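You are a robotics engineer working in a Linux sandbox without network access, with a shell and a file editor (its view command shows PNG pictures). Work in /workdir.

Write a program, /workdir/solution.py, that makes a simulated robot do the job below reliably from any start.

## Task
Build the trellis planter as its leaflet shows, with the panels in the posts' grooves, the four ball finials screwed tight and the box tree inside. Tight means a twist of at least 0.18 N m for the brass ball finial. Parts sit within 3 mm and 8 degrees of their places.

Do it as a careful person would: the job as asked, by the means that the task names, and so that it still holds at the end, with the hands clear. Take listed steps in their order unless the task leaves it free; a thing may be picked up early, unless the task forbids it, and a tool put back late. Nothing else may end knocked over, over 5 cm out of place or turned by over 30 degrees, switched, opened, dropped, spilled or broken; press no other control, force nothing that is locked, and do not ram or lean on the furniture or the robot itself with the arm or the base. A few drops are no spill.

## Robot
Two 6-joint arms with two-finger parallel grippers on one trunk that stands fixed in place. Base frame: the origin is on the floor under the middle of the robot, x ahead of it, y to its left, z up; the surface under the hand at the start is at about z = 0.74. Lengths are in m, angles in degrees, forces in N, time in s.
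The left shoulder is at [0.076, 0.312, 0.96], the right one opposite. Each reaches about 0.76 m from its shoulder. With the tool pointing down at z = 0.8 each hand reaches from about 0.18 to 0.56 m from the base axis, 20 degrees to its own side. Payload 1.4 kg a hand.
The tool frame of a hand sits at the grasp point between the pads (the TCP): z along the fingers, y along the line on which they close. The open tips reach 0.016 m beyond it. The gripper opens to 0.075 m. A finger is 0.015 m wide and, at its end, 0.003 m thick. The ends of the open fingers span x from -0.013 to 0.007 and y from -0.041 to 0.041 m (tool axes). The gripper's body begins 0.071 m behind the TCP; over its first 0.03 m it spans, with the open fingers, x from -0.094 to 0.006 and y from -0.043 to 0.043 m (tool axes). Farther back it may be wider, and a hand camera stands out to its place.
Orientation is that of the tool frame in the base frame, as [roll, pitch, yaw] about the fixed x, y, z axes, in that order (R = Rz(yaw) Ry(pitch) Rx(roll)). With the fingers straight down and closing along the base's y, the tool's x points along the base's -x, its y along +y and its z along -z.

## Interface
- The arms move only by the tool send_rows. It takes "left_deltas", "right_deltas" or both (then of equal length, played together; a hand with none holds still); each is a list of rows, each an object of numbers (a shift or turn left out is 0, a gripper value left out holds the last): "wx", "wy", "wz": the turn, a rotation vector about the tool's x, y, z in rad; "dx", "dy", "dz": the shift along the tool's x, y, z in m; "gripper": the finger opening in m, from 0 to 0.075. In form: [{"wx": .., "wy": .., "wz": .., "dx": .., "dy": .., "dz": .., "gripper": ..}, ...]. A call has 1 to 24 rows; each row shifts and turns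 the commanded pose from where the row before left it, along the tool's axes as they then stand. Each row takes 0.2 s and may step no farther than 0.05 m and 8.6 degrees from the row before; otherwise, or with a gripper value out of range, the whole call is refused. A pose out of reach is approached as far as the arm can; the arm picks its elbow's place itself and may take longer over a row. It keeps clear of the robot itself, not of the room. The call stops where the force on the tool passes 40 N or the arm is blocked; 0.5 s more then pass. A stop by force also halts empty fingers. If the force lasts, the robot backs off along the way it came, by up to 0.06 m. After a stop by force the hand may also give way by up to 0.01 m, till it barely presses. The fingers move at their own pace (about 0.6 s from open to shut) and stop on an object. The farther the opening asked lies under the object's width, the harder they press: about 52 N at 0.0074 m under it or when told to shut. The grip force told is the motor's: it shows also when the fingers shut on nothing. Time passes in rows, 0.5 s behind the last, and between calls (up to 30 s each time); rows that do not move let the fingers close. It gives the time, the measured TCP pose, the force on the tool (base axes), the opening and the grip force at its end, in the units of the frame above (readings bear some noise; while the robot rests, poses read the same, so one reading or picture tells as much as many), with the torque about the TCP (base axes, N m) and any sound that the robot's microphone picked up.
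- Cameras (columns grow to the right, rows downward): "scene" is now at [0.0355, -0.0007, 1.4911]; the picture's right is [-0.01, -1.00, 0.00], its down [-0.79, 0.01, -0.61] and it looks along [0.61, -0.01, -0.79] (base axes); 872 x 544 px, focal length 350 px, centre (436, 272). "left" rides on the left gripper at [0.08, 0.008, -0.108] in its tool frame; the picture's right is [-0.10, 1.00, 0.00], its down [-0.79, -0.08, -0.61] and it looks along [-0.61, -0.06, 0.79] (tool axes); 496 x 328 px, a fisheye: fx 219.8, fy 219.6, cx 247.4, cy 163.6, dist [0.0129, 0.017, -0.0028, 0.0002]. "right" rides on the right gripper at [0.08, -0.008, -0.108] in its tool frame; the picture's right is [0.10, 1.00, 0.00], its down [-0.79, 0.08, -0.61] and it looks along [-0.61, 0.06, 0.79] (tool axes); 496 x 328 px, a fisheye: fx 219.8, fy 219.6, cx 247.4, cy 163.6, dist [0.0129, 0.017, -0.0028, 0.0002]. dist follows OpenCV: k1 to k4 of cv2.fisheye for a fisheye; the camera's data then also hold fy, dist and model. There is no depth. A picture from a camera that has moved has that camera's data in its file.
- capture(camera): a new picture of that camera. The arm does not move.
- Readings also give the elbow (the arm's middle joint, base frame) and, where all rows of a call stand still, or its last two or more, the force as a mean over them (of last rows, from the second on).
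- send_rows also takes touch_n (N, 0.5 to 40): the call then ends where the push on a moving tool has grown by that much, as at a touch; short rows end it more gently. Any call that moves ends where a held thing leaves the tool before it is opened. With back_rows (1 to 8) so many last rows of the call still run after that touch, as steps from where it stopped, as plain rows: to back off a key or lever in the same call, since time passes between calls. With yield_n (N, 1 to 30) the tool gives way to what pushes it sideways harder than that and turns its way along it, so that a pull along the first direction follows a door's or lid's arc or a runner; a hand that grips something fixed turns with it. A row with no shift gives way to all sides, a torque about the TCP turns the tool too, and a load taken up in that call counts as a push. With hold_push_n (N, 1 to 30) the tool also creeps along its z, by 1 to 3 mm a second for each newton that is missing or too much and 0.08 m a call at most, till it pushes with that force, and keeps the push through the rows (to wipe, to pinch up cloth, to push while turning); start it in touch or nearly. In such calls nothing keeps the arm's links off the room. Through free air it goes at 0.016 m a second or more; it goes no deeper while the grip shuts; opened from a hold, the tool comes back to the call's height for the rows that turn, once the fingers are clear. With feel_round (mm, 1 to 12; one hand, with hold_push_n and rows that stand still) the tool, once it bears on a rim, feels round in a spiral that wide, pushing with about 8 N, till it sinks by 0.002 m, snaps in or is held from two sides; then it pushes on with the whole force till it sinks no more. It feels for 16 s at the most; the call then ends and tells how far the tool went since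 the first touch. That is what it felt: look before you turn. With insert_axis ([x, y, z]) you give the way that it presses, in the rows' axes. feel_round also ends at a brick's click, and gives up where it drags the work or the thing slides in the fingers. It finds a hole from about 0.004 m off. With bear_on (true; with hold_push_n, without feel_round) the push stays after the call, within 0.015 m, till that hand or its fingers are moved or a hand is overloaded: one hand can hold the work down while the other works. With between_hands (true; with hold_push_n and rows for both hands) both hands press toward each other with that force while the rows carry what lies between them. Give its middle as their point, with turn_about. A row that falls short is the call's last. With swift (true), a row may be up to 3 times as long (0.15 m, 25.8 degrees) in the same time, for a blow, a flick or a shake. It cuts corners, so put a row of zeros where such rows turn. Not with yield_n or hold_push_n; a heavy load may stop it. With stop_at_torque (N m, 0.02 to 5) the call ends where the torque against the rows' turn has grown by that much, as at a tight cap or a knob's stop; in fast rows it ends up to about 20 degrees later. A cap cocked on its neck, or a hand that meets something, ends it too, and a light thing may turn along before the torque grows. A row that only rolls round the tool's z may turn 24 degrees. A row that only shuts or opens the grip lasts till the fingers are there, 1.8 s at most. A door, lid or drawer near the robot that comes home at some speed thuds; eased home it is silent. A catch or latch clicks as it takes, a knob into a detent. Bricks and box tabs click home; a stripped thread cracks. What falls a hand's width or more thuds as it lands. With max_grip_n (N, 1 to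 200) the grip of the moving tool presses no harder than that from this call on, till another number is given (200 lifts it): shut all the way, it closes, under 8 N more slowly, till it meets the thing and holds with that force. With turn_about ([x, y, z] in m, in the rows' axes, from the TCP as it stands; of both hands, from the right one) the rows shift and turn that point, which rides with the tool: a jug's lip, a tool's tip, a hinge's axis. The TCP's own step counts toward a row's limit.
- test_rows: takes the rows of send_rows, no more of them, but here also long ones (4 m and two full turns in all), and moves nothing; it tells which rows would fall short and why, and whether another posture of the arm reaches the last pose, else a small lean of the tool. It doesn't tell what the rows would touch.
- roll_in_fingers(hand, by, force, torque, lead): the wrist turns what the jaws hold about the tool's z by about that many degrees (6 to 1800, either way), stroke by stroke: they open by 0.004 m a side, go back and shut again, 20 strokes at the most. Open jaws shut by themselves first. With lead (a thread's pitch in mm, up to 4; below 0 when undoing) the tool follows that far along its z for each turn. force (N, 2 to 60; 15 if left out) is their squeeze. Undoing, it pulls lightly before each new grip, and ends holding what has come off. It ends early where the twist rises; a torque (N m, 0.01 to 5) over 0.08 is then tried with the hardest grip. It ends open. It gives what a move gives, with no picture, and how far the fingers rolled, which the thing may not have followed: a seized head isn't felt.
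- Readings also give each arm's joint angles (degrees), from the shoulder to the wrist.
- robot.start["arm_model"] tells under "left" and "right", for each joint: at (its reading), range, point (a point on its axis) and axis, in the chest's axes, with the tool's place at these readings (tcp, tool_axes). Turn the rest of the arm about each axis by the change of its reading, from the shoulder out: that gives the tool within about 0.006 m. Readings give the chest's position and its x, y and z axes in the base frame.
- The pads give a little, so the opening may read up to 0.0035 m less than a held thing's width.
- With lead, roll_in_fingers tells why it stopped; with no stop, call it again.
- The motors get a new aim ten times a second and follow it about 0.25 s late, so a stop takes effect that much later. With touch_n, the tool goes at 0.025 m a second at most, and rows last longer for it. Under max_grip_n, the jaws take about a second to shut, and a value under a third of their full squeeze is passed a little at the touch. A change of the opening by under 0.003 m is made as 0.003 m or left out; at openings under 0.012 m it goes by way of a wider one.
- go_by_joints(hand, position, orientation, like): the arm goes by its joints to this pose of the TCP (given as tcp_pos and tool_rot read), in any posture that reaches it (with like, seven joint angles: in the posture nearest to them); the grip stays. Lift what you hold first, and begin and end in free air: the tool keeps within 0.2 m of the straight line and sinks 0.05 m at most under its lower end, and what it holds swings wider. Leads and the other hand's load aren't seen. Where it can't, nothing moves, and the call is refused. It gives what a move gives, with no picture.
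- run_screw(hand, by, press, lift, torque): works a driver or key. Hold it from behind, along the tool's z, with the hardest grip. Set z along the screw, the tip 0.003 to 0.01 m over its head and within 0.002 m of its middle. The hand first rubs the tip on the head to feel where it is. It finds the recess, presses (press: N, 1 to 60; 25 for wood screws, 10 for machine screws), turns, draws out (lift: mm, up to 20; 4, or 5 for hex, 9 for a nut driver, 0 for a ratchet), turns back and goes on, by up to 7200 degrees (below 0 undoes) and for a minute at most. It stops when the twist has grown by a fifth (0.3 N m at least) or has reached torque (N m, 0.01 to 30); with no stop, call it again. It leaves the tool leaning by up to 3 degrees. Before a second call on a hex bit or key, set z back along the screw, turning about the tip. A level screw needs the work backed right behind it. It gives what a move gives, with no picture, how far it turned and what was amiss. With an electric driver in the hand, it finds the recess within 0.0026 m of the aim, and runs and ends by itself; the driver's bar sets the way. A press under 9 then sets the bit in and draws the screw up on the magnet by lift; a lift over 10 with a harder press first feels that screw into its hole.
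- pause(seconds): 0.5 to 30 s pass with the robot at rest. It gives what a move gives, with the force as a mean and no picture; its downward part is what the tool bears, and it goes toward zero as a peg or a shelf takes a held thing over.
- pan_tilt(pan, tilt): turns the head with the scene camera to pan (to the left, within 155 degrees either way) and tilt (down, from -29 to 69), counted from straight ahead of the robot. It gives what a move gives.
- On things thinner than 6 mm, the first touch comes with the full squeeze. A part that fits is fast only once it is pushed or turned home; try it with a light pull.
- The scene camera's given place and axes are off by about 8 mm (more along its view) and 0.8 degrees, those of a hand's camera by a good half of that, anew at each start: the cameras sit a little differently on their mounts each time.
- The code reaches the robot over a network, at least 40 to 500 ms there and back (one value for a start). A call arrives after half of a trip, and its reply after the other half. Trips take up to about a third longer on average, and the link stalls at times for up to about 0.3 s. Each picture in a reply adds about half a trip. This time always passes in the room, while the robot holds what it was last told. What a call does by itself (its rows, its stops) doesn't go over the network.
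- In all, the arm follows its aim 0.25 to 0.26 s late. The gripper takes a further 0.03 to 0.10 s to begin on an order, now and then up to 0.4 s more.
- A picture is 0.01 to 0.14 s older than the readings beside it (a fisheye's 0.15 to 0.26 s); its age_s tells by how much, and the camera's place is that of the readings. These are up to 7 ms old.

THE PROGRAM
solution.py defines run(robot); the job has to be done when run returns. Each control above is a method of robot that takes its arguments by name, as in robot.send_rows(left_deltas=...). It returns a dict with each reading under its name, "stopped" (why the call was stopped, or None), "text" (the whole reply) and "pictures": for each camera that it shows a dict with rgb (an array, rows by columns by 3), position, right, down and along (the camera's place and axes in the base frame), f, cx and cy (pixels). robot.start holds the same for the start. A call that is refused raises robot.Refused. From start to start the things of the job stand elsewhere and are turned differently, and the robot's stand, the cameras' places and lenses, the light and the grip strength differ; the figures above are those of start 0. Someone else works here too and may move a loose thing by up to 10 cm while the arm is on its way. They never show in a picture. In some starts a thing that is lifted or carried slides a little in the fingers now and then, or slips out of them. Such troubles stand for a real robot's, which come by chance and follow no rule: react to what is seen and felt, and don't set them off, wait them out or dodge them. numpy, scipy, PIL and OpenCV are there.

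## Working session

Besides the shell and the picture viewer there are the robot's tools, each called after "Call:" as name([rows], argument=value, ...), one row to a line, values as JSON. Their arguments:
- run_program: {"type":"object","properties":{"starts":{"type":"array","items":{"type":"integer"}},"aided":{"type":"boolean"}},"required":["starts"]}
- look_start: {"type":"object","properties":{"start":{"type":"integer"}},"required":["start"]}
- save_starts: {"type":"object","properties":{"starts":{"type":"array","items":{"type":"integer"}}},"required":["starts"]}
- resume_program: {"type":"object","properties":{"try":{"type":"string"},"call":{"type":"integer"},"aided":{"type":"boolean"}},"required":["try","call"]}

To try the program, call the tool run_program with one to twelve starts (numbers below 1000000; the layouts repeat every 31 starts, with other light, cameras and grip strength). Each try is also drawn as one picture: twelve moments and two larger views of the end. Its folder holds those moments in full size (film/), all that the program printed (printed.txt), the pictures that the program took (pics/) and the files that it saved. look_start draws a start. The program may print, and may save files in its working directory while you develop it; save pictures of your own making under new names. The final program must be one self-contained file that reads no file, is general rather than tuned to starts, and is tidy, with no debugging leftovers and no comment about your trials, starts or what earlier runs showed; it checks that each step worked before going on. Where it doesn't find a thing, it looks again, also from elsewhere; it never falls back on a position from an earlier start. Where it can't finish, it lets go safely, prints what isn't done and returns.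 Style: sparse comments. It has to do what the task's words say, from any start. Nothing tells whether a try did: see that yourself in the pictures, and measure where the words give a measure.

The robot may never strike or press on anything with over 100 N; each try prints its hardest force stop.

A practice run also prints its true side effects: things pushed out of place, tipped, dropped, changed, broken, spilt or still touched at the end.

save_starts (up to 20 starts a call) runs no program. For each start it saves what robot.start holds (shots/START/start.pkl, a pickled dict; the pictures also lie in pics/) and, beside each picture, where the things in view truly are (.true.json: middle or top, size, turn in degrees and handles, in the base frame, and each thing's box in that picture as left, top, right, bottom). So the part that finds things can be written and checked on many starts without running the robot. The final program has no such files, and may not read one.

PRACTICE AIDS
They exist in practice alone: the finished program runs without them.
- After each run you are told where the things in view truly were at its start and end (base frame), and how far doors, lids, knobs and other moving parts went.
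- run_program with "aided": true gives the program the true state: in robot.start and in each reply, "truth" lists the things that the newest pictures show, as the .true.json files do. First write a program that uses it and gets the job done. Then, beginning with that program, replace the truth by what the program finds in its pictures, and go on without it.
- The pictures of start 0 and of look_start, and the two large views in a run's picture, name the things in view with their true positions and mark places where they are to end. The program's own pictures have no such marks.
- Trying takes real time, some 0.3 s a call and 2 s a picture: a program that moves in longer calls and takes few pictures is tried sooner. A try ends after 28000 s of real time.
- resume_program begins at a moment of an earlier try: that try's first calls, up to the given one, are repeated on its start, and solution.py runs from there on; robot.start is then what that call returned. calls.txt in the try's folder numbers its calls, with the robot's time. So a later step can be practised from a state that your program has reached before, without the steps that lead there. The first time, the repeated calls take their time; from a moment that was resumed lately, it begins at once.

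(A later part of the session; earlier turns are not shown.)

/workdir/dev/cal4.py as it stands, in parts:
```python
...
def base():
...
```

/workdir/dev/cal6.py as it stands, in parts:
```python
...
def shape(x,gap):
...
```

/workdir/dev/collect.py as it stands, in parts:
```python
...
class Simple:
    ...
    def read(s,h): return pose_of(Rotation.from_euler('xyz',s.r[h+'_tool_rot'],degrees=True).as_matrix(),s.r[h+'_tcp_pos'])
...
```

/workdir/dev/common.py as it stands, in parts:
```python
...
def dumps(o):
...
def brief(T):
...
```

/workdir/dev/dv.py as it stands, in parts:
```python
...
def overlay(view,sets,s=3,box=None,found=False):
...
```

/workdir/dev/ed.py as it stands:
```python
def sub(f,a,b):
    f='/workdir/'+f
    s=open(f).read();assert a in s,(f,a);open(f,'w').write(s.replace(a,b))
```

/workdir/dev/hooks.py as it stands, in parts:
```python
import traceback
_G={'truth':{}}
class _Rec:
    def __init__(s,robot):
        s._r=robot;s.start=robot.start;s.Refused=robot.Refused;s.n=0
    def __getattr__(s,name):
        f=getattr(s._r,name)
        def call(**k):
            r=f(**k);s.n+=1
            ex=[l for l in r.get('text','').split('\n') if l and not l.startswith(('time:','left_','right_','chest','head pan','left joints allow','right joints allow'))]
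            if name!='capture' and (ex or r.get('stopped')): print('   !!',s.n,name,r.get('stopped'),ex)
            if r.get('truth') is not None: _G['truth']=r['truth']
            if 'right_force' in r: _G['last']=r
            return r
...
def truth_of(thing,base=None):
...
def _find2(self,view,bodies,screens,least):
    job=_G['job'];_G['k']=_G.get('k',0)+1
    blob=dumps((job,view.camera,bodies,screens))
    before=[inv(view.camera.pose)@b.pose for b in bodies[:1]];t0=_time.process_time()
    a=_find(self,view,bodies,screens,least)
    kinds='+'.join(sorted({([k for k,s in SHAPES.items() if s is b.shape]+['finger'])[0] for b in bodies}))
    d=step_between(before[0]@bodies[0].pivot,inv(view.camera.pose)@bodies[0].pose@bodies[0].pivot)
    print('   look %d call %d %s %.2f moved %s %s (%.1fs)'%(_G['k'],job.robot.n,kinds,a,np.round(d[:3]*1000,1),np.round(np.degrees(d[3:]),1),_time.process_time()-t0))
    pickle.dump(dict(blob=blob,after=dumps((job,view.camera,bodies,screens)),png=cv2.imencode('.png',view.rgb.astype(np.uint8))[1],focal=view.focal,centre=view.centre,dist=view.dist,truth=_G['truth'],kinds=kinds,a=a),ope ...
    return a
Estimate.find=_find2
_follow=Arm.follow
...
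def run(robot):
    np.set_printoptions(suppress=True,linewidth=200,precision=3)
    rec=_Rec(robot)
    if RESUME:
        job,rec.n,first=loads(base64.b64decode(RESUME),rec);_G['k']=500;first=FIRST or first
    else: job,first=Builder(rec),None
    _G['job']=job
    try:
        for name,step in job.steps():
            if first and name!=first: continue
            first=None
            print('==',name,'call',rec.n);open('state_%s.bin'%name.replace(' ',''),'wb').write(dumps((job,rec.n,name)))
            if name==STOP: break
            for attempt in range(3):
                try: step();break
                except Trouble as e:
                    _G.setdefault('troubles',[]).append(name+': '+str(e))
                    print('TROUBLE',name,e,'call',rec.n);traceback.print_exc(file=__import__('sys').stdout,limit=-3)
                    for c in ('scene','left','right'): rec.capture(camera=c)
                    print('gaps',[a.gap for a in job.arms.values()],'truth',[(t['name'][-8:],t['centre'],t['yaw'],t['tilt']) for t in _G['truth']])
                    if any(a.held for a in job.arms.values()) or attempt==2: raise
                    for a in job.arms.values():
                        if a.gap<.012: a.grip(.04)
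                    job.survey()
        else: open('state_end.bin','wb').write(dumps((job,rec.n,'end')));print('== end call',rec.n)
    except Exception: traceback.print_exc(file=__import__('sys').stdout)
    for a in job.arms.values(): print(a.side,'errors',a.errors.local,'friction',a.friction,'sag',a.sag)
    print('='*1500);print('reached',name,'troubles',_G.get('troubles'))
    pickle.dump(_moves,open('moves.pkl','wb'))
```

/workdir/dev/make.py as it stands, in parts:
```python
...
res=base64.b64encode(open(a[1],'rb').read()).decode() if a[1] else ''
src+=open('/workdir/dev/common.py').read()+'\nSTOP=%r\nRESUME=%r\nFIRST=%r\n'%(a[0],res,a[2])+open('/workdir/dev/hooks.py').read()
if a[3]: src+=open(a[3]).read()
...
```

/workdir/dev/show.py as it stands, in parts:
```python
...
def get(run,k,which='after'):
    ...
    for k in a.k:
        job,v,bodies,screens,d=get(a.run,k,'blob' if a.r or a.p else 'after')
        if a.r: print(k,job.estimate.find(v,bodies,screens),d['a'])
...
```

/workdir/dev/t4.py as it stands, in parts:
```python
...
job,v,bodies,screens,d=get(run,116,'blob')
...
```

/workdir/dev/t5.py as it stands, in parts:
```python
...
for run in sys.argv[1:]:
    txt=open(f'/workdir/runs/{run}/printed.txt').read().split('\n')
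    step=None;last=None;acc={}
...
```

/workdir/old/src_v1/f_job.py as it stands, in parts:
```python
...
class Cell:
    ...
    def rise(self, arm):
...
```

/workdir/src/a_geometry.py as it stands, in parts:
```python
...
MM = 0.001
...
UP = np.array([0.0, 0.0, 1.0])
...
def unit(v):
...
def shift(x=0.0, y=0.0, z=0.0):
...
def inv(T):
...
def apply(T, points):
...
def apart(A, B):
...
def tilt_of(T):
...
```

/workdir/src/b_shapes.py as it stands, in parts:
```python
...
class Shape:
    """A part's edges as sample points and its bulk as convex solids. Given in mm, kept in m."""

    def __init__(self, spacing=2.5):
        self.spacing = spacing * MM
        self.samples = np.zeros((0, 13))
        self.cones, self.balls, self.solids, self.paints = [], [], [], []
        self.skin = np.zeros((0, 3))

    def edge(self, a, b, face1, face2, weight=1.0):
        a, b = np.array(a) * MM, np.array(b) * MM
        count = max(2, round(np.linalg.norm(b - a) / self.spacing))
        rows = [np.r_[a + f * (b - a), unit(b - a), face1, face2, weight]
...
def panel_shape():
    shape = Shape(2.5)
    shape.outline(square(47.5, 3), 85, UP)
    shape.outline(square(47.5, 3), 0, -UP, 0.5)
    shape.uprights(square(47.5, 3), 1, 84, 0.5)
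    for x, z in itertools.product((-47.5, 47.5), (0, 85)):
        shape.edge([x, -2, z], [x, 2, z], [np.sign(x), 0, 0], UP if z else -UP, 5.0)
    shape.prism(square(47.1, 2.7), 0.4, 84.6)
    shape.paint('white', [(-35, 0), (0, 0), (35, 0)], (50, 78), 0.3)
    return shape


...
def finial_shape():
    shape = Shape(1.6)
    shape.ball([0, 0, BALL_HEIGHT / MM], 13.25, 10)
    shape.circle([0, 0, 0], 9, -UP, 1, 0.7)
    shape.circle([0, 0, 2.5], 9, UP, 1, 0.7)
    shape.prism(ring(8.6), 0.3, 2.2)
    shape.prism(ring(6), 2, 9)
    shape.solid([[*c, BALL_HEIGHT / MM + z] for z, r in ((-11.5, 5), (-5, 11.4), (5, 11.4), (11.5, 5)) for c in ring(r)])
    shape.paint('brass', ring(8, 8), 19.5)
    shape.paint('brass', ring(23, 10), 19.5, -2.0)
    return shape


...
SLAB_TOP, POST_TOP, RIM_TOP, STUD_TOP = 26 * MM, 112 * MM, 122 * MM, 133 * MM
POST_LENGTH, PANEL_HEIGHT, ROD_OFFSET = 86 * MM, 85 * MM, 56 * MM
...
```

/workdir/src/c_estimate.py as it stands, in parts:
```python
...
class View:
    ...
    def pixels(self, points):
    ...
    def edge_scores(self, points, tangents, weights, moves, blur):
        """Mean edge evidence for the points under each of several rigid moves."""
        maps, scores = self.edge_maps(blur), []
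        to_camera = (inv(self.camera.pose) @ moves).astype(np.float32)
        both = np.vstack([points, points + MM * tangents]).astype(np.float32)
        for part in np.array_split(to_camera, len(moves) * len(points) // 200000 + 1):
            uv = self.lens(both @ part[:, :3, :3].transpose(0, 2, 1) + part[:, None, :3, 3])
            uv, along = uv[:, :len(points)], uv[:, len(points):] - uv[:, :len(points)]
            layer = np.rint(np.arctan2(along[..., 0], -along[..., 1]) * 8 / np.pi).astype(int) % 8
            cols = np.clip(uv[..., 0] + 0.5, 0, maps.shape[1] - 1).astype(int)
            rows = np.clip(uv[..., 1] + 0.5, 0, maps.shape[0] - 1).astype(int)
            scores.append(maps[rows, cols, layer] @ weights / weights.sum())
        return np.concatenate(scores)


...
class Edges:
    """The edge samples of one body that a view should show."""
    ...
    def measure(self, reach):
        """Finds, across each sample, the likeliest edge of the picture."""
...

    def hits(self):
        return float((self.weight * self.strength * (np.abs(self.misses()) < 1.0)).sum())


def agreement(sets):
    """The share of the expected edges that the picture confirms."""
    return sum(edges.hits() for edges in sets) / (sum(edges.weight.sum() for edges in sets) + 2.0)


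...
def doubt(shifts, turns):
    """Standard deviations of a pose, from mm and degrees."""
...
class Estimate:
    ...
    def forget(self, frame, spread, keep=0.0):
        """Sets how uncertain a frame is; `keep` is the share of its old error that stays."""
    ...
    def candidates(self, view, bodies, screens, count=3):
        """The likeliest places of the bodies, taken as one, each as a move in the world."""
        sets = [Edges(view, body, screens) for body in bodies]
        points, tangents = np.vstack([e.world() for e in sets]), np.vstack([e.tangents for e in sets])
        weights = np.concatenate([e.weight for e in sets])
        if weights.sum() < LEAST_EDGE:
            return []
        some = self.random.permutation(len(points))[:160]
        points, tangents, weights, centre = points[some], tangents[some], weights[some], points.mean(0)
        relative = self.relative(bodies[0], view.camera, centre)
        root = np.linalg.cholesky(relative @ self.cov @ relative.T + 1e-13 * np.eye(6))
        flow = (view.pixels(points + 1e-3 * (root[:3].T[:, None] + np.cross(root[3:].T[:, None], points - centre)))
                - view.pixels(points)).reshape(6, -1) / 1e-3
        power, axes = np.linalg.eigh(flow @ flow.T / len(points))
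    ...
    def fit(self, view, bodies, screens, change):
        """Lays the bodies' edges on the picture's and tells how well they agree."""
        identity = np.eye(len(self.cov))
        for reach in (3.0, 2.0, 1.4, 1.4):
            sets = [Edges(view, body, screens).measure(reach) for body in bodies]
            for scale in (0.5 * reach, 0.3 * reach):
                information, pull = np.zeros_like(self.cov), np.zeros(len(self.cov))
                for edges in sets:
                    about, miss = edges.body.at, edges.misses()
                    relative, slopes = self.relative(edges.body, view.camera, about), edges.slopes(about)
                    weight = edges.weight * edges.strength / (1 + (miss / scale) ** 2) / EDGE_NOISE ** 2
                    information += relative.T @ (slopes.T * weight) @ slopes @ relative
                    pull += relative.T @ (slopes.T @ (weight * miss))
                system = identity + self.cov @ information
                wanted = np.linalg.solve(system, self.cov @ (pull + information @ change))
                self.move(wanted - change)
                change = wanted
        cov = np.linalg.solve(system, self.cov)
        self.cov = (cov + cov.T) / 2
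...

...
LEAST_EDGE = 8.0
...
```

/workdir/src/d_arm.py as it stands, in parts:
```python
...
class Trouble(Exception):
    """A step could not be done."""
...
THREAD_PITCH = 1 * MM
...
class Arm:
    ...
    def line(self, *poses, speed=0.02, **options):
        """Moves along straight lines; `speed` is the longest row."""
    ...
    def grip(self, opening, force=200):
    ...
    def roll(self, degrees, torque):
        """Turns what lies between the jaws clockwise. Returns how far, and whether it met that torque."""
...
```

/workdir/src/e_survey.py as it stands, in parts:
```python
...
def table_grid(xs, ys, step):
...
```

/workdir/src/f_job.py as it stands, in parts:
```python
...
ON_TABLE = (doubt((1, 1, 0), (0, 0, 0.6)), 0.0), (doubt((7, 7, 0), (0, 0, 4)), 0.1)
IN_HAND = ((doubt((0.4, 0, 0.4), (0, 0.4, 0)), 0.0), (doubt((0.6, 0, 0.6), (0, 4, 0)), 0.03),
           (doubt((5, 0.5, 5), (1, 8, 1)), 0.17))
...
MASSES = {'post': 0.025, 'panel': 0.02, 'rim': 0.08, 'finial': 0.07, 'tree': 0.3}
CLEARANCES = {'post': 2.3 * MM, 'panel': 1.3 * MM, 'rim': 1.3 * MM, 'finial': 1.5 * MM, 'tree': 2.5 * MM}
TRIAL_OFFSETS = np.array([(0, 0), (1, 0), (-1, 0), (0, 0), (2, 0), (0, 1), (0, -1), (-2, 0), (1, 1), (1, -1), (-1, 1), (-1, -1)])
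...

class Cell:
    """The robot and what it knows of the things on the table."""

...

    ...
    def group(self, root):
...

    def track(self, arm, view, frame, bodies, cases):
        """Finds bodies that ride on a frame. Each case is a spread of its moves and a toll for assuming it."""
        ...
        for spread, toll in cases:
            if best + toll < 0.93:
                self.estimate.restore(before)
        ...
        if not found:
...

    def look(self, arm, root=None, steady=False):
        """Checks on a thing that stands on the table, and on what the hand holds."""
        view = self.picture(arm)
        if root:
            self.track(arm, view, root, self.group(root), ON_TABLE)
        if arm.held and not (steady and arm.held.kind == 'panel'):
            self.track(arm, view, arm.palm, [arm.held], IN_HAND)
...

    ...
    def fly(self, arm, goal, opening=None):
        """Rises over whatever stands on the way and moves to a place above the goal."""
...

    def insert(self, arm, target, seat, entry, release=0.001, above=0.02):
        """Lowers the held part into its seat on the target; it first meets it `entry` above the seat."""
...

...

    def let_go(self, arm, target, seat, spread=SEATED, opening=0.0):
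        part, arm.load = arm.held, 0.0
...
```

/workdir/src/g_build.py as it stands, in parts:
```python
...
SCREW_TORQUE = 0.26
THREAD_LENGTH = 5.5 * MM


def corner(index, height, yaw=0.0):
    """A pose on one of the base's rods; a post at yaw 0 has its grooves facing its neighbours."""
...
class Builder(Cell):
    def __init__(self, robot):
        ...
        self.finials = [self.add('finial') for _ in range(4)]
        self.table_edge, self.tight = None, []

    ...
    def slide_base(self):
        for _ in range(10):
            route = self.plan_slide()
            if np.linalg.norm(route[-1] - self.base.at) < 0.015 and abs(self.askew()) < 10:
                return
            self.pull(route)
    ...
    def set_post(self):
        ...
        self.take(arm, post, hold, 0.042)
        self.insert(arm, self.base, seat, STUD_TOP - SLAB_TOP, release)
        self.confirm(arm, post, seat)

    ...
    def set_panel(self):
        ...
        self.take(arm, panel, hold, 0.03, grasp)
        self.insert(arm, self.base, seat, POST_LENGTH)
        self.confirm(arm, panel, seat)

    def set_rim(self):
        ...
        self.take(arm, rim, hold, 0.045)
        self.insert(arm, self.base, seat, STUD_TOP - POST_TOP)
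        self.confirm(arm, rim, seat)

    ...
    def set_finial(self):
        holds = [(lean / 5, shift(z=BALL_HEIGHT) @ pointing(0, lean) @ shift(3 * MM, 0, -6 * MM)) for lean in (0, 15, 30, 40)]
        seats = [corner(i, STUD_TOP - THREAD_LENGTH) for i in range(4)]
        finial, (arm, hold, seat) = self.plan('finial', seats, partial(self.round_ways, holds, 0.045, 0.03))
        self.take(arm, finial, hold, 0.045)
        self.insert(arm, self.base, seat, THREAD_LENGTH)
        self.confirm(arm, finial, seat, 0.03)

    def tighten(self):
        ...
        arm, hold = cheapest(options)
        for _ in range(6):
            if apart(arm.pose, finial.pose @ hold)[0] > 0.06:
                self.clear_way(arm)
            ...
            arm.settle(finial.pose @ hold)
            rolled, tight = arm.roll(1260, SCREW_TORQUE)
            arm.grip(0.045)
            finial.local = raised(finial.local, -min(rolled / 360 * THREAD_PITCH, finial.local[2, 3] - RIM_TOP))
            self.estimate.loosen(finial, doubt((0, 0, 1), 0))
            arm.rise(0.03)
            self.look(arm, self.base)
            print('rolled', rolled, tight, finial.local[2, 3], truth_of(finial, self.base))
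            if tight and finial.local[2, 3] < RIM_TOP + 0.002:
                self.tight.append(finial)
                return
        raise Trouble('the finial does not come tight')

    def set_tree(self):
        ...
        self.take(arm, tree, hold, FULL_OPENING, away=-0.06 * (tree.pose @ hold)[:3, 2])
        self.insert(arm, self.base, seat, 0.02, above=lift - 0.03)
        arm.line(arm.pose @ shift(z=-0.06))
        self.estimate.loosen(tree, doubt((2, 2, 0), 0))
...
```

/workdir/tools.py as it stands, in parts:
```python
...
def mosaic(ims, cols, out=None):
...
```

View /workdir/v/a.png

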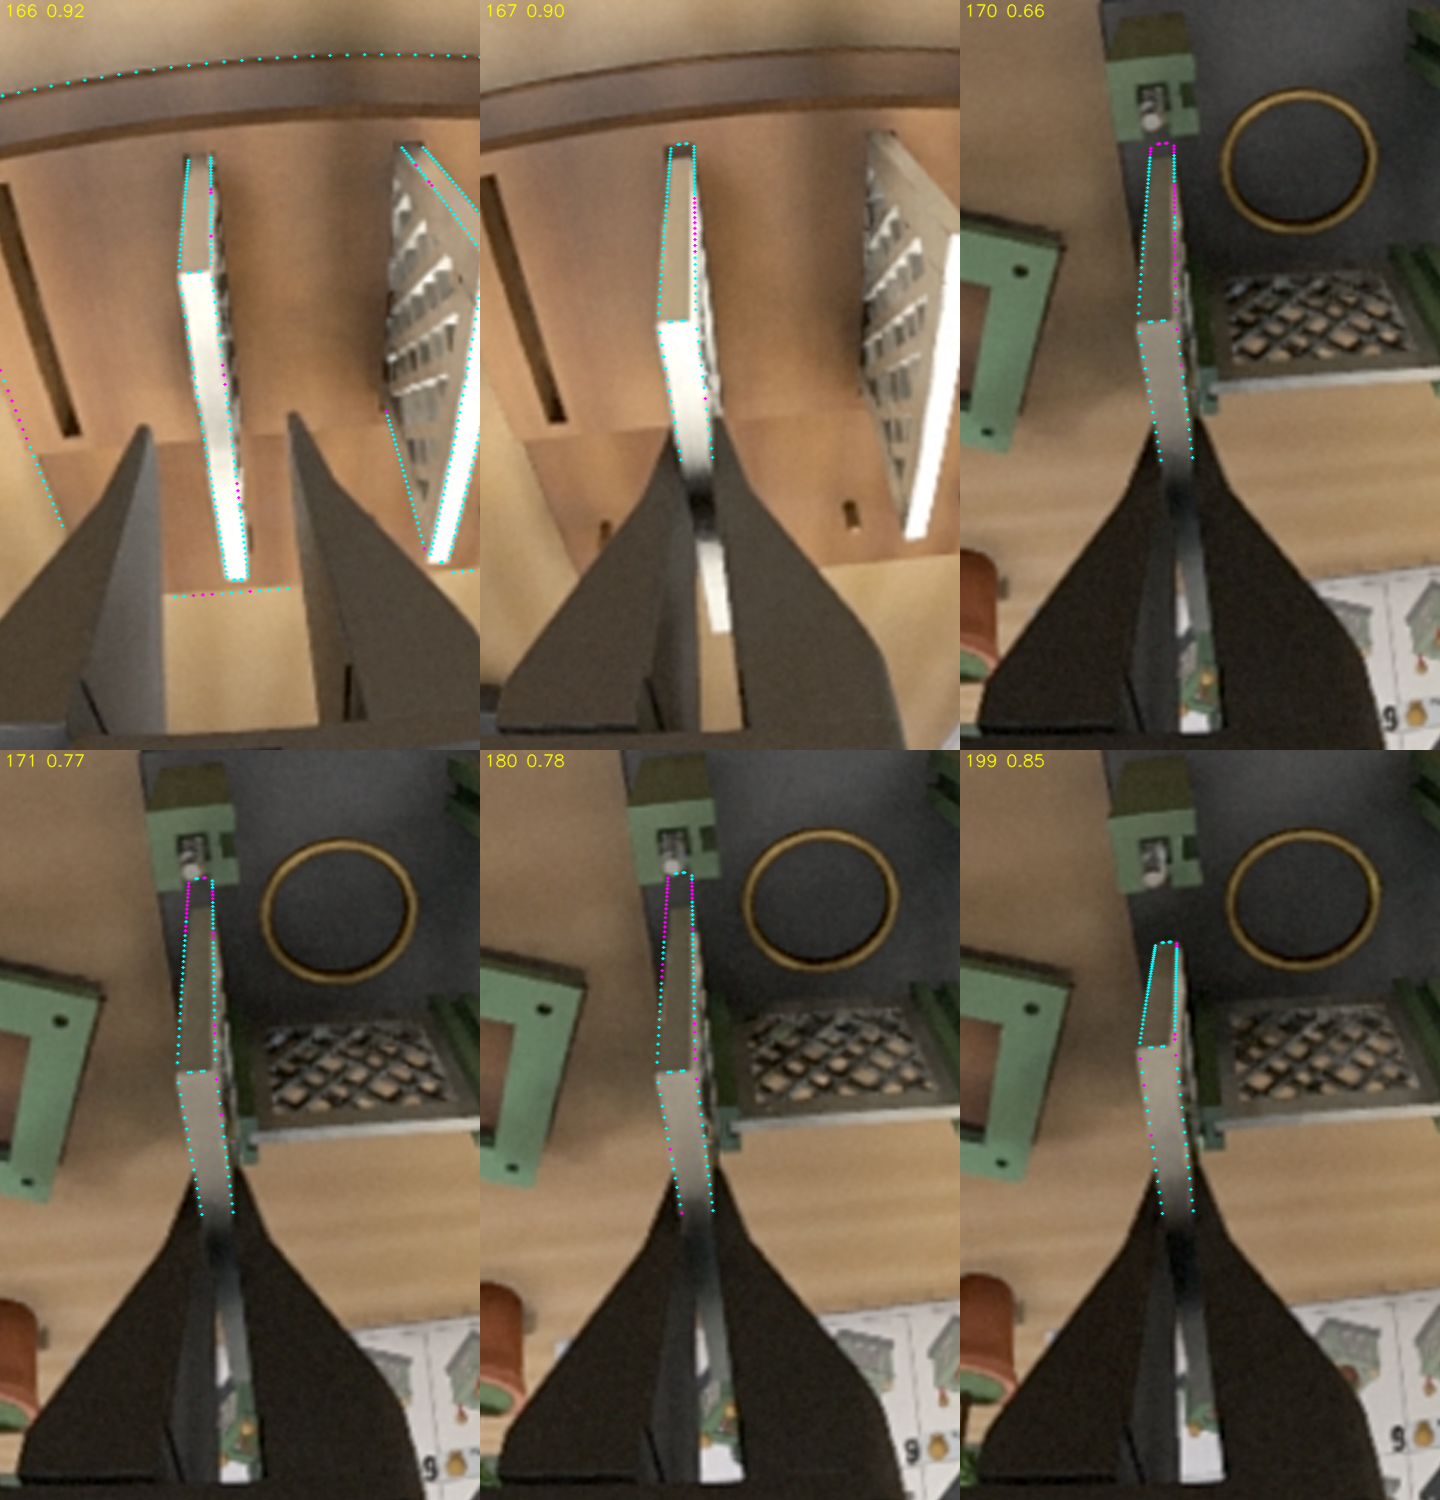

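```bash
cd /workdir && cat > dev/t6.py <<'E'
import re,glob,sys
for f in sorted(glob.glob('/workdir/runs/%s*/printed.txt'%sys.argv[1])+glob.glob('/workdir/runs/%s*/log.txt'%sys.argv[1])):
    prev=None
    for l in open(f):
        m=re.match(r'   look (\d+) call (\d+) (\S+) ([\d.]+) moved (.*) \(',l)
        if not m: continue
        g=m.groups()
        if prev and prev[1:3]==g[1:3] and '[0. 0. 0.] [0. 0. 0.]' not in g[4] and 'finger' not in g[2]: print(f.split('/')[3],g[0],g[2],prev[3],'->',g[3],g[4])
        prev=g
E
python dev/t6.py 024; cat dev/t4.py
```

```text
024_start32 20 base 0.57 -> 0.76 [16.  21.9  0.2] [ 0.5 -0.3 19.4]
024_start32 287 finial 0.66 -> 0.69 [ 0.4 -0.2 -0.3] [-0.3 -1.2 -0. ]
024_start32 327 finial 0.69 -> 0.72 [-0.5  0.2  0.1] [0.4 1.2 0. ]
024_start32 342 finial 0.69 -> 0.77 [ 0.6 -0.4 -0.4] [-0.2 -2.1  0.1]
024_start35 46 base 0.24 -> 0.61 [ 18.9 -32.3  -1.4] [ -0.2   1.  -26.4]
024_start35 129 post 0.79 -> 0.82 [-0.9  0.1  0.4] [ 0.1  0.8 -0.1]
024_start35 160 panel 0.72 -> 0.89 [ 4.3 -0.1  0.6] [-0.1 -2.3  0.1]
024_start35 232 finial 0.64 -> 0.68 [ 0.9 -0.  -0.1] [-0.  -1.3 -0. ]
024_start35 284 finial 0.64 -> 0.67 [ 0.9  0.2 -0.5] [ 0.3 -1.9  0. ]
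024_start36 232 rim 0.39 -> 0.47 [ 0.1  1.3 -1.3] [7.5 0.  0.1]
024_start36 233 rim 0.47 -> 0.86 [ 0.2  1.  -7. ] [2.3 0.2 0.2]
024_start36 261 finial 0.59 -> 0.63 [ 1.   0.2 -0.6] [ 0.3 -2.5 -0. ]
024_start36 332 finial 0.50 -> 0.53 [-0.2  0.   0. ] [0.1 0.4 0.1]
024_start37 171 panel 0.66 -> 0.77 [-5.   0.  -0.8] [ 0.   2.8 -0. ]
024_start37 180 panel 0.72 -> 0.78 [-1.7  0.  -0.3] [ 0.   0.9 -0. ]
024_start37 198 panel 0.61 -> 0.70 [4.9 0.  0.5] [-0.  -4.7 -0. ]
024_start37 199 panel 0.70 -> 0.85 [22.9 -0.6  5.8] [ -0.5 -15.1   0.3]
024_start37 206 panel 0.52 -> 0.86 [-2.3 -0.1  1. ] [-0.1 -1.  -0.2]
024_start37 214 panel 0.76 -> 0.80 [ 6.1 -0.3 -1. ] [-0.1 -3.8  0. ]
024_start38 286 finial 0.68 -> 0.71 [ 1.3 -0.1 -0.1] [-0.2 -3.5  0.1]
024_start39 59 base 0.24 -> 0.68 [ 15.8 -29.1  -2.7] [ -0.6   1.  -23.2]
024_start39 210 panel 0.63 -> 0.72 [-3.8  0.2 -0.5] [0.1 2.1 0. ]
024_start39 219 panel 0.57 -> 0.66 [3.5 0.  0.7] [ 0.  -2.   0.1]
024_start39 234 panel 0.76 -> 0.90 [2.7 0.  0.6] [ 0.  -1.6  0.1]
024_start39 264 panel 0.60 -> 0.73 [3.5 0.1 0.5] [-0.  -1.9  0.2]
024_start39 330 finial 0.62 -> 0.67 [ 0.2  0.  -0. ] [ 0.1 -0.3 -0. ]
024_start41 19 base 0.18 -> 0.73 [17.9 33.4 -2.3] [ 0.4  1.5 26.7]
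024_start41 44 base 0.31 -> 0.76 [16.8 28.2 -2.1] [ 0.1  1.5 23.5]
024_start42 372 finial 0.61 -> 0.64 [ 0.8 -0.  -0.1] [ 0.  -2.2 -0. ]
024_start42 417 finial 0.56 -> 0.61 [ 1.1  0.  -0. ] [ 0.1 -2.8  0. ]
024_start42 428 finial 0.60 -> 0.65 [ 0.1 -0.2 -0.1] [-0.4 -1.6  0. ]
024_start42 459 finial 0.52 -> 0.65 [ 1.6 -0.4 -0.5] [-0.6 -2.4 -0. ]
024_start43 31 base 0.24 -> 0.64 [ 18.3 -32.2  -1.3] [ -0.7   1.  -26. ]
024_start43 263 finial 0.54 -> 0.58 [1.1 0.1 0. ] [ 0.2 -3.3  0. ]
024_start43 395 finial 0.63 -> 0.67 [ 1.4 -0.3 -0. ] [-0.9 -3.4 -0.1]
from show import *
import re
run='023_start0'
job,v,bodies,screens,d=get(run,116,'blob')
arm=[a for a in job.arms.values() if a.held][0]
_f=Estimate.find
def f2(s,*a):
    r=_f(s,*a);print('  %.2f'%r,end='');return r
Estimate.find=f2
ims=[];arm.palm.pivot=shift(-.003,0,.007)
for k in range(116,135,2):
    _,v2,_,_,d=get(run,k)
    v2.camera=arm.camera
    job.track(arm,v2,arm.palm,[arm.held],IN_HAND)
    print(k,brief(arm.palm.local),[t['tilt'] for t in d['truth'] if 'panel' in t['name'] and t['centre'][2]>.82])
    ims.append(overlay(v2,[arm.held],arm.bulk,2.5)[60:600,500:760])
mosaic(ims,5,'/workdir/v/a.png')
```

```bash
cd /workdir && cat > dev/e1.py <<'E'
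from ed import sub
sub('src/b_shapes.py','''    for x, z in itertools.product((-47.5, 47.5), (0, 85)):
        shape.edge([x, -2, z], [x, 2, z], [np.sign(x), 0, 0], UP if z else -UP, 5.0)
''','''    for x, z in itertools.product((-47.5, 47.5), (0, 85)):
        shape.edge([x, -2, z], [x, 2, z], [np.sign(x), 0, 0], UP if z else -UP, 4.0)
    for x, z in itertools.product((-47.5, 47.5), range(6, 40, 4)):
        shape.edge([x, -1, z], [x, 1, z], [np.sign(x), 0, 0], [np.sign(x), 0, 0], -4.0)
''')
sub('src/b_shapes.py','''    """A part's edges as sample points and its bulk as convex solids. Given in mm, kept in m."""
''','''    """A part's edges as sample points and its bulk as convex solids. Given in mm, kept in m.

    An edge with a weight below 0 marks a place where the part is plain."""
''')
sub('src/b_shapes.py','BALL_HEIGHT / MM], 13.25, 10)','BALL_HEIGHT / MM], 13.45, 10)')
sub('src/c_estimate.py','maps[rows, cols, layer] @ weights / weights.sum())','maps[rows, cols, layer] @ weights / weights.clip(0).sum())')
sub('src/c_estimate.py','(sum(edges.weight.sum() for edges in sets) + 2.0)','(sum(edges.extent() for edges in sets) + 2.0)')
sub('src/c_estimate.py','''    def hits(self):
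''','''    def extent(self):
        return float(self.weight.clip(0).sum())

    def hits(self):
''')
sub('src/c_estimate.py','''        if weights.sum() < LEAST_EDGE:''','''        if weights.clip(0).sum() < LEAST_EDGE:''')
sub('src/c_estimate.py','weight = edges.weight * edges.strength / (1','weight = edges.weight.clip(0) * edges.strength / (1')
E
cd dev && python e1.py && cat > t4.py <<'E'
"""re-track held panels offline: t4.py run"""
from show import *
import re
ims=[]
for run in sys.argv[1:]:
  seq=[];prev=None
  for l in open(f'/workdir/runs/{run}/printed.txt'):
    if l.startswith('== '): seq.append([])
    m=re.match(r'   look (\d+) call (\d+) panel ([\d.]+)',l)
    if m and m.group(2)!=prev: seq[-1].append(int(m.group(1)));prev=m.group(2)
  for s in seq:
    if not s: continue
    job,v,bodies,screens,d=get(run,s[0],'blob')
    arm=[a for a in job.arms.values() if a.held][0]
    job.things=[arm.held]
    for k in s:
        _,v2,_,_,d=get(run,k)
        v2.camera=arm.camera
        try: job.track(arm,v2,arm.palm,[arm.held],IN_HAND)
        except Trouble: print('lost')
        a=agreement([Edges(v2,arm.held,arm.bulk).measure(1.4)])
        print(run[-2:],k,'%.2f'%a,brief(arm.palm.local))
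        c=v2.pixels(apply(arm.held.pose,[[-.0475,0,0],[.0475,0,0]]));c=c[c[:,1].argmin()]
        im=overlay(v2,[arm.held],arm.bulk,4);x,y=int(c[0]*4),max(int(c[1]*4),70)
        im=im[y-70:y+130,x-50:x+50].copy();cv2.putText(im,'%s %d'%(run[-2:],k),(2,12),0,.45,(0,255,255),1,cv2.LINE_AA);ims.append(im)
mosaic(ims,14,'/workdir/v/a.png')
E
python t4.py 024_start{37,39,35,43} | tail -70
```

```text
37 153 0.65 [-0.5 -0.2 0.0 | -0.2 0.1 -0.0]
37 157 0.80 [-0.3 -0.2 0.5 | -0.1 0.3 0.0]
37 167 0.83 [-0.2 0.3 0.1 | 0.5 -0.0 0.1]
37 170 0.79 [-0.2 0.4 -0.1 | 0.6 -0.0 0.0]
37 179 0.75 [-0.2 0.4 -0.1 | 0.6 -0.1 -0.0]
37 188 0.72 [-0.1 0.4 -0.3 | 0.5 -0.1 -0.1]
37 197 0.63 [0.3 0.5 0.1 | 0.5 -8.8 -0.1]
37 205 0.62 [1.6 0.5 0.6 | 0.5 -18.3 -0.2]
37 213 0.94 [1.4 0.5 1.2 | 0.6 -22.4 -0.2]
37 221 0.92 [1.6 0.4 1.5 | 0.6 -23.0 -0.2]
39 205 0.74 [-0.3 0.3 0.1 | 0.2 -0.1 -0.1]
39 209 0.63 [0.6 0.3 0.3 | 0.1 2.0 -0.1]
39 218 0.62 [-0.1 0.3 0.0 | 0.0 0.0 -0.1]
39 230 0.83 [0.1 0.4 0.1 | 0.2 0.1 0.1]
39 233 0.85 [0.1 0.4 -0.2 | 0.2 0.0 0.1]
39 244 0.80 [-0.6 -0.2 0.1 | -0.2 0.2 0.0]
39 247 0.67 [-0.7 -0.2 0.4 | -0.2 0.2 0.0]
39 259 0.74 [0.0 0.3 0.2 | 0.3 -0.3 0.0]
39 263 0.82 [-0.1 0.3 0.4 | 0.1 -0.3 -0.1]
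35 156 0.83 [0.1 0.3 0.1 | 0.4 0.1 0.1]
35 159 0.77 [0.0 0.3 0.3 | 0.4 0.1 0.0]
35 168 0.85 [-1.5 0.3 -0.4 | 0.2 0.1 0.1]
35 171 0.82 [-1.4 0.4 -0.6 | 0.3 0.0 -0.0]
35 182 0.85 [0.0 0.2 -0.1 | -0.0 0.3 0.1]
35 184 0.87 [0.1 0.2 -0.4 | 0.0 0.3 0.1]
35 191 0.72 [-2.4 -0.0 -0.6 | 0.0 -0.4 -0.0]
35 194 0.77 [-2.6 -0.1 -0.4 | 0.0 -0.5 -0.0]
43 142 0.92 [-0.3 0.1 0.3 | 0.1 0.1 0.0]
43 144 0.86 [-0.2 0.1 -0.2 | 0.0 -0.2 0.0]
43 152 0.79 [-0.4 0.1 0.1 | 0.1 -0.0 0.1]
43 154 0.90 [-0.3 0.1 -0.2 | 0.0 -0.2 0.1]
43 162 0.75 [0.1 -0.1 -0.6 | -0.3 -0.2 -0.0]
43 166 0.80 [-0.0 -0.1 -0.6 | -0.2 -0.1 -0.1]
43 174 0.79 [-0.0 -0.1 -0.6 | -0.1 -0.0 -0.1]
43 182 0.80 [-0.1 -0.0 -0.5 | -0.1 -0.0 -0.1]
43 190 0.74 [-0.1 -0.0 -0.5 | -0.1 -0.1 -0.1]
43 198 0.82 [-0.1 0.0 -0.4 | -0.1 -0.0 -0.1]
43 206 0.79 [-0.1 -0.0 -0.5 | -0.1 -0.1 -0.1]
43 217 0.94 [0.2 0.2 -2.4 | 0.4 0.1 0.1]
43 219 0.85 [0.1 0.2 -2.0 | 0.3 0.3 0.1]
```

View /workdir/v/a.png

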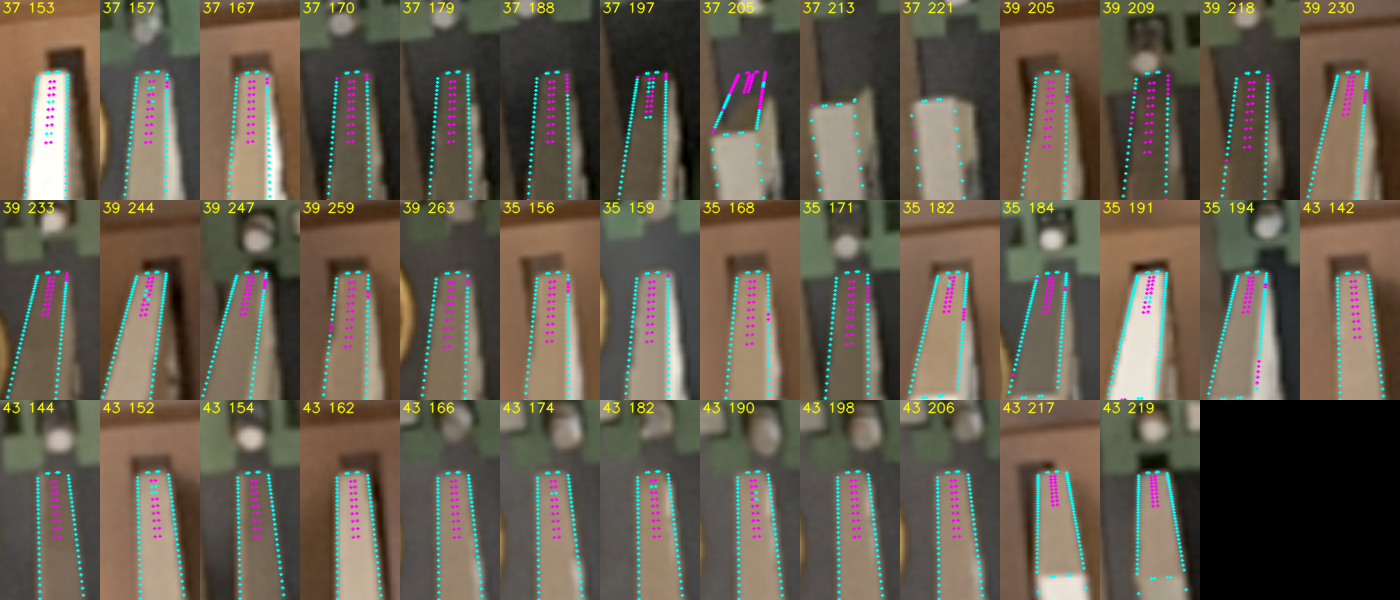

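```bash
cd /workdir/dev && for K in post panel rim tree; do K=$K python t5.py 024_start{32,35,36,38,39,41,42,43} > /tmp/b_$K.txt; python - <<E
import re,numpy as np
L=open('/tmp/b_$K.txt').read().strip().split('\n')
E=np.array([[float(x) for x in re.search(r'err \[(.*?)\]',l).group(1).split()] for l in L])
n=[int(re.search(r'(\d+) err',l).group(1))//2 for l in L]
print('$K',len(E),'mean',E.mean(0).round(2),'sd',E.std(0).round(2),'min',E.min(0),'max',E.max(0),'tries',n)
E
done; sort -k6 /tmp/b_post.txt | head -0; cut -c1-110 /tmp/b_post.txt | head -16; cat /tmp/b_tree.txt
```

```text
post 32 mean [0.17 0.25 0.27] sd [1.24 0.71 0.58] min [-1.73 -1.13 -1.11] max [3.41 2.09 1.51] tries [2, 1, 2, 1, 3, 1, 1, 1, 1, 1, 1, 1, 1, 1, 2, 1, 3, 1, 1, 2, 2, 1, 1, 1, 1, 1, 5, 1, 1, 1, 1, 1]
panel 32 mean [-0.97  0.28  2.29] sd [0.89 0.44 0.7 ] min [-2.65 -0.78  0.85] max [0.93 1.41 3.64] tries [1, 1, 2, 1, 1, 1, 1, 1, 1, 3, 1, 1, 1, 1, 1, 1, 2, 1, 1, 1, 1, 2, 1, 1, 1, 1, 1, 1, 1, 1, 6, 1]
rim 8 mean [ 0.02 -0.29  1.32] sd [0.85 0.6  0.61] min [-1.52 -1.27  0.47] max [1.28 0.44 2.26] tries [1, 1, 1, 1, 1, 1, 1, 1]
tree 2 mean [-1.08 -0.58  1.22] sd [0.19 0.86 0.32] min [-1.27 -1.44  0.9 ] max [-0.89  0.27  1.53] tries [1, 1]
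32 post 1 4 err [ 1.61  0.21 -0.14] sd [0.47 0.35 0.47] sight 30 lean 11 left [55. 57.]
32 post 2 2 err [ 0.05 -1.07  0.45] sd [0.43 0.   0.19] sight 31 lean 11 left [-58.  55.]
32 post 3 4 err [ 0.75  0.38 -0.18] sd [0.55 0.39 0.33] sight 31 lean 11 left [-55. -56.]
32 post 4 2 err [0.18 0.24 0.4 ] sd [0.27 0.07 0.08] sight 37 lean 20 left [ 59. -53.]
35 post 1 6 err [-1.39 -0.45 -0.08] sd [0.28 0.41 0.51] sight 31 lean 11 left [-54.  59.]
35 post 2 2 err [-0.5   0.18 -0.04] sd [0.06 0.24 0.18] sight 30 lean 11 left [-58. -54.]
35 post 3 2 err [0.98 0.16 0.48] sd [0.43 0.03 0.47] sight 30 lean 10 left [58. 55.]
35 post 4 2 err [ 0.13 -0.04  0.9 ] sd [0.73 0.28 0.51] sight 37 lean 20 left [ 53. -57.]
36 post 1 2 err [-1.13  0.74  0.49] sd [0.46 0.48 0.16] sight 32 lean 10 left [54. 58.]
36 post 2 2 err [-1.66  0.97  0.01] sd [0.18 0.12 0.05] sight 32 lean 11 left [-57.  54.]
36 post 3 2 err [-0.88  0.9   0.82] sd [0.17 0.12 0.26] sight 39 lean 20 left [-52. -56.]
36 post 4 2 err [0.11 0.47 0.91] sd [0.63 0.15 0.48] sight 45 lean 30 left [ 59. -52.]
38 post 1 2 err [-1.35  0.39  1.41] sd [0.16 0.28 0.2 ] sight 30 lean 11 left [-51.  61.]
38 post 2 2 err [ 0.06  0.98 -0.13] sd [0.43 0.11 0.23] sight 30 lean 11 left [-61. -52.]
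38 post 3 4 err [1.99 1.15 0.96] sd [0.24 0.35 0.29] sight 36 lean 20 left [ 51. -61.]
38 post 4 2 err [ 2.85  0.7  -0.64] sd [0.07 0.2  0.42] sight 30 lean 10 left [61. 50.]
38 tree call 2 err [-1.27  0.27  0.9 ] sd [0.1  0.24 0.29] sight 35 lean 40 right [1. 2.]
42 tree call 2 err [-0.89 -1.44  1.53] sd [0.12 0.3  0.  ] sight 35 lean 40 right [0. 5.]
```

```bash
cd /workdir && cp -r src old/src_024 && cat > dev/e2.py <<'E'
from ed import sub
import re
f='src/f_job.py'
s=open('/workdir/'+f).read()
a=s.index('    def insert(self, arm, target');b=s.index('    def let_go(')
s=s[:a]+'''    def approach(self, fit, height):
        self.fly(fit.arm, fit.goal(height))
        fit.arm.line(fit.goal(height))
        self.look(fit.arm, fit.base)

    def slide_in(self, fit, entry, release=MM):
        """Lowers a part over rods or into grooves, which it first meets `entry` above its seat."""
        arm = fit.arm
        self.approach(fit, entry + 20 * MM)
        for _ in range(12):
            arm.line(fit.goal(entry + 11 * MM))
            self.look(arm, fit.base, steady=True)
            note('hover', fit)
            arm.line(fit.goal(entry + 4 * MM), fit.goal(entry - 9 * MM), free=False)
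            self.look(arm, fit.base, steady=True)
            note('seen', fit)
            if fit.height < entry - 4 * MM and tilt_of(fit.part.pose) < 4 and fit.lower(release):
                return
            fit.missed()
            arm.rise(entry + 22 * MM - fit.height, free=False)
            self.look(arm, fit.base)
        raise Trouble(f'the {fit.part.kind} does not go in')

    def thread_on(self, fit):
        """Dabs a finial on its stud, here and there, till it sinks to the start of the thread."""
        arm = fit.arm
        self.approach(fit, STUD_LEAD + 20 * MM)
        for attempt in range(40):
            arm.line(fit.goal(STUD_LEAD + (6 if attempt % 4 else 11) * MM), free=False)
            if attempt % 4 == 0:
                self.look(arm, fit.base)
            note('hover', fit)
            arm.line(fit.goal(STUD_LEAD + 3 * MM), fit.goal(-4 * MM), free=False)
            note('felt', fit)
            if fit.height < STUD_LEAD - MM:
                self.look(arm, fit.base)
                note('seen', fit)
                if fit.height < STUD_LEAD - 3 * MM:
                    return
            fit.missed()
        raise Trouble('the finial does not go on')

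    def centre_in(self, fit, lift):
        """Lowers the tree through the rim, and sets it down again till it stands in the middle."""
        arm = fit.arm
        self.approach(fit, lift)
        for height in (110 * MM, 75 * MM, 35 * MM):
            arm.line(fit.goal(height), free=False)
            self.look(arm, fit.base)
            note('hover', fit)
        for tolerance in np.linspace(1.2, 2.4, 7) * MM:
            arm.line(fit.goal(9 * MM), free=False)
            self.look(arm, fit.base)
            note('hover', fit)
            arm.line(fit.goal(-3 * MM), free=False)
            self.look(arm, fit.base)
            note('seen', fit)
            aside = fit.offset * [1, 1, 0]
            if fit.height < 3.5 * MM and np.linalg.norm(aside) < tolerance:
                return
            fit.aside = 0.7 * fit.aside - 0.4 * aside
        raise Trouble('the tree does not come to the middle')

'''+s[b:]
s=s.replace('''class Cell:
''','''class Fitting:
    """A held part's way into its seat on the base, and the search for the hole."""

    def __init__(self, arm, base, seat):
        self.arm, self.part, self.base, self.seat = arm, arm.held, base, seat
        self.aside = np.zeros(3)
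        self.spots = table_grid((-6 * MM, 6.1 * MM), (-6 * MM, 6.1 * MM), MM / 2) * [1, 1, 0]
        ahead = unit(self.goal(0)[:3, 0] * [1, 1, 0])
        self.odds = (1 + (self.spots @ ahead / (3 * MM)) ** 2 + (self.spots @ np.cross(UP, ahead) / (2 * MM)) ** 2) ** -2

    @property
    def offset(self):
        return self.part.at - (self.base.pose @ self.seat)[:3, 3]

    @property
    def height(self):
        return self.offset[2]

    def goal(self, height):
        """The tool's pose that holds the part this far above its seat."""
        return shift(*self.aside + height * UP) @ self.base.pose @ self.seat @ inv(self.arm.palm.local @ self.part.local)

    def missed(self):
        """Notes that the hole is not where the part stands, and aims at the likeliest place left."""
        gaps = np.linalg.norm((self.spots - self.offset)[:, :2], axis=1)
        self.odds *= 1 - 0.8 * np.exp(-(gaps / CLEARANCES[self.part.kind]) ** 2)
        self.aside = self.spots[self.odds.argmax()]

    def lower(self, height):
        """Goes down for as long as the part follows. Returns whether it came that low."""
        while self.height > height + 2 * MM:
            before = self.height
            self.arm.line(self.goal(max(before - 25 * MM, height)), free=False, speed=0.01)
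            if self.height > before - MM:
                break
        note('down', self)
        return self.height < height + 8 * MM


class Cell:
''')
s=re.sub(r'TRIAL_OFFSETS = .*\n','STUD_LEAD = 5.5 * MM\n',s)
s=s.replace("CLEARANCES = {'post': 2.3 * MM, 'panel': 1.3 * MM, 'rim': 1.3 * MM, 'finial': 1.5 * MM, 'tree': 2.5 * MM}","CLEARANCES = {'post': 2.0 * MM, 'panel': 1.2 * MM, 'rim': 1.3 * MM, 'finial': 1.2 * MM}")
s=s.replace('''    def track(self, arm, view, frame, bodies, cases):''','''    def track(self, arm, view, frame, bodies, cases, enough=0.93):''')
s=s.replace('''            if best + toll < 0.93:''','''            if best + toll < enough:''')
s=s.replace('''        if root:
            self.track(arm, view, root, self.group(root), ON_TABLE)
''','''        if root and sum(Edges(view, body, self.things + arm.bulk).extent() for body in self.group(root)) > 2 * LEAST_EDGE:
            self.track(arm, view, root, self.group(root), ON_TABLE, 0.68)
''')
open('/workdir/'+f,'w').write(s)
g='src/g_build.py'
sub(g,'''        self.insert(arm, self.base, seat, STUD_TOP - SLAB_TOP, release)
''','''        self.slide_in(Fitting(arm, self.base, seat), STUD_TOP - SLAB_TOP, release)
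        self.let_go(arm, self.base, seat)
''')
sub(g,'''        self.insert(arm, self.base, seat, POST_LENGTH)
''','''        self.slide_in(Fitting(arm, self.base, seat), POST_LENGTH)
        self.let_go(arm, self.base, seat)
''')
sub(g,'''        self.insert(arm, self.base, seat, STUD_TOP - POST_TOP)
''','''        self.slide_in(Fitting(arm, self.base, seat), STUD_TOP - POST_TOP)
        self.let_go(arm, self.base, seat)
''')
sub(g,'''        self.insert(arm, self.base, seat, THREAD_LENGTH)
''','''        self.thread_on(Fitting(arm, self.base, seat))
        self.let_go(arm, self.base, seat)
''')
sub(g,'corner(i, STUD_TOP - THREAD_LENGTH)','corner(i, STUD_TOP - STUD_LEAD)')
sub(g,'THREAD_LENGTH = 5.5 * MM\n','LEAST_TURNS = 4.5\n')
sub(g,'''        self.insert(arm, self.base, seat, 0.02, above=lift - 0.03)
''','''        self.centre_in(Fitting(arm, self.base, seat), lift - 0.01)
        self.let_go(arm, self.base, seat)
''')
sub(g,'''        for _ in range(6):
            if apart(arm.pose, finial''','''        for _ in range(10):
            finial.local[2, 3] = max(STUD_TOP - STUD_LEAD - self.turns[finial] * THREAD_PITCH, RIM_TOP)
            self.estimate.forget(finial, doubt((0.3, 0.3, 0.5), 0))
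            if apart(arm.pose, finial''')
s=open('/workdir/'+g).read()
a=s.index('            rolled, tight = arm.roll(1260');b=s.index("        raise Trouble('the finial does not come tight')")
s=s[:a]+'''            rolled, tight = arm.roll(1260, SCREW_TORQUE)
            again, tight = arm.roll(90, SCREW_TORQUE) if tight else (0, False)
            self.turns[finial] += (rolled + again) / 360
            arm.grip(0.045)
            print('rolled', rolled, again, tight, self.turns[finial], truth_of(finial, self.base))
            if tight and again < 20 and self.turns[finial] > LEAST_TURNS:
                self.tight.append(finial)
                return arm.rise(0.03)
'''+s[b:]
s=s.replace("self.table_edge, self.tight = None, []","self.table_edge, self.turns, self.tight = None, dict.fromkeys(self.finials, 0.0), []")
open('/workdir/'+g,'w').write(s)
h='dev/hooks.py'
sub(h,"    blob=dumps((job,view.camera,bodies,screens))\n","")
sub(h,"dict(blob=blob,after","dict(after")
sub(h,"    pickle.dump(dict(after","    if a>=least or 'k0' not in _G or _G['k0']!=job.robot.n: pickle.dump(dict(after")
sub(h,"    return a\nEstimate.find","    _G['k0']=job.robot.n\n    return a\nEstimate.find")
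sub(h,"_G={'truth':{}}\n","""_G={'truth':{}}
import builtins as _b, sys as _sys
_log=open('log.txt','w',buffering=1)
def print(*a,**k): _b.print(*a,file=_log)
def note(tag,fit):
    fresh=_G.get('pic')==_G['job'].robot.n
    print(tag,np.round(fit.aside[:2]*1000,1),np.round(fit.offset*1000,1),'tilt %.1f'%tilt_of(fit.part.pose),truth_of(fit.part,fit.base) if fresh else '')
""")
sub(h,"            if r.get('truth') is not None:","            if name=='capture': _G['pic']=s.n\n            if r.get('truth') is not None:")
sub(h,"file=__import__('sys').stdout,limit=-3","file=_log,limit=-3")
sub(h,"traceback.print_exc(file=__import__('sys').stdout)","traceback.print_exc(file=_log);_b.print(traceback.format_exc()[-200:])")
sub(h,"print('='*1500);print('reached',name,'troubles',_G.get('troubles'))","_b.print('reached',name,'troubles',_G.get('troubles'),'cpu %.0f'%_time.process_time())")
sub(h,"    _G['job']=job\n","    _G['job']=job\n    if not hasattr(job,'turns'): job.turns=dict.fromkeys(job.finials,0.0)\n")
E
cd dev && python e2.py && cd .. && sed -i "s/'blob' if a.r or a.p else 'after'/'after'/" dev/show.py && python dev/make.py '' runs/024_start41/state_finial1.bin && grep -n '== finial 1' runs/024_start41/printed.txt
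```

```text
307:== finial 1 call 360
```

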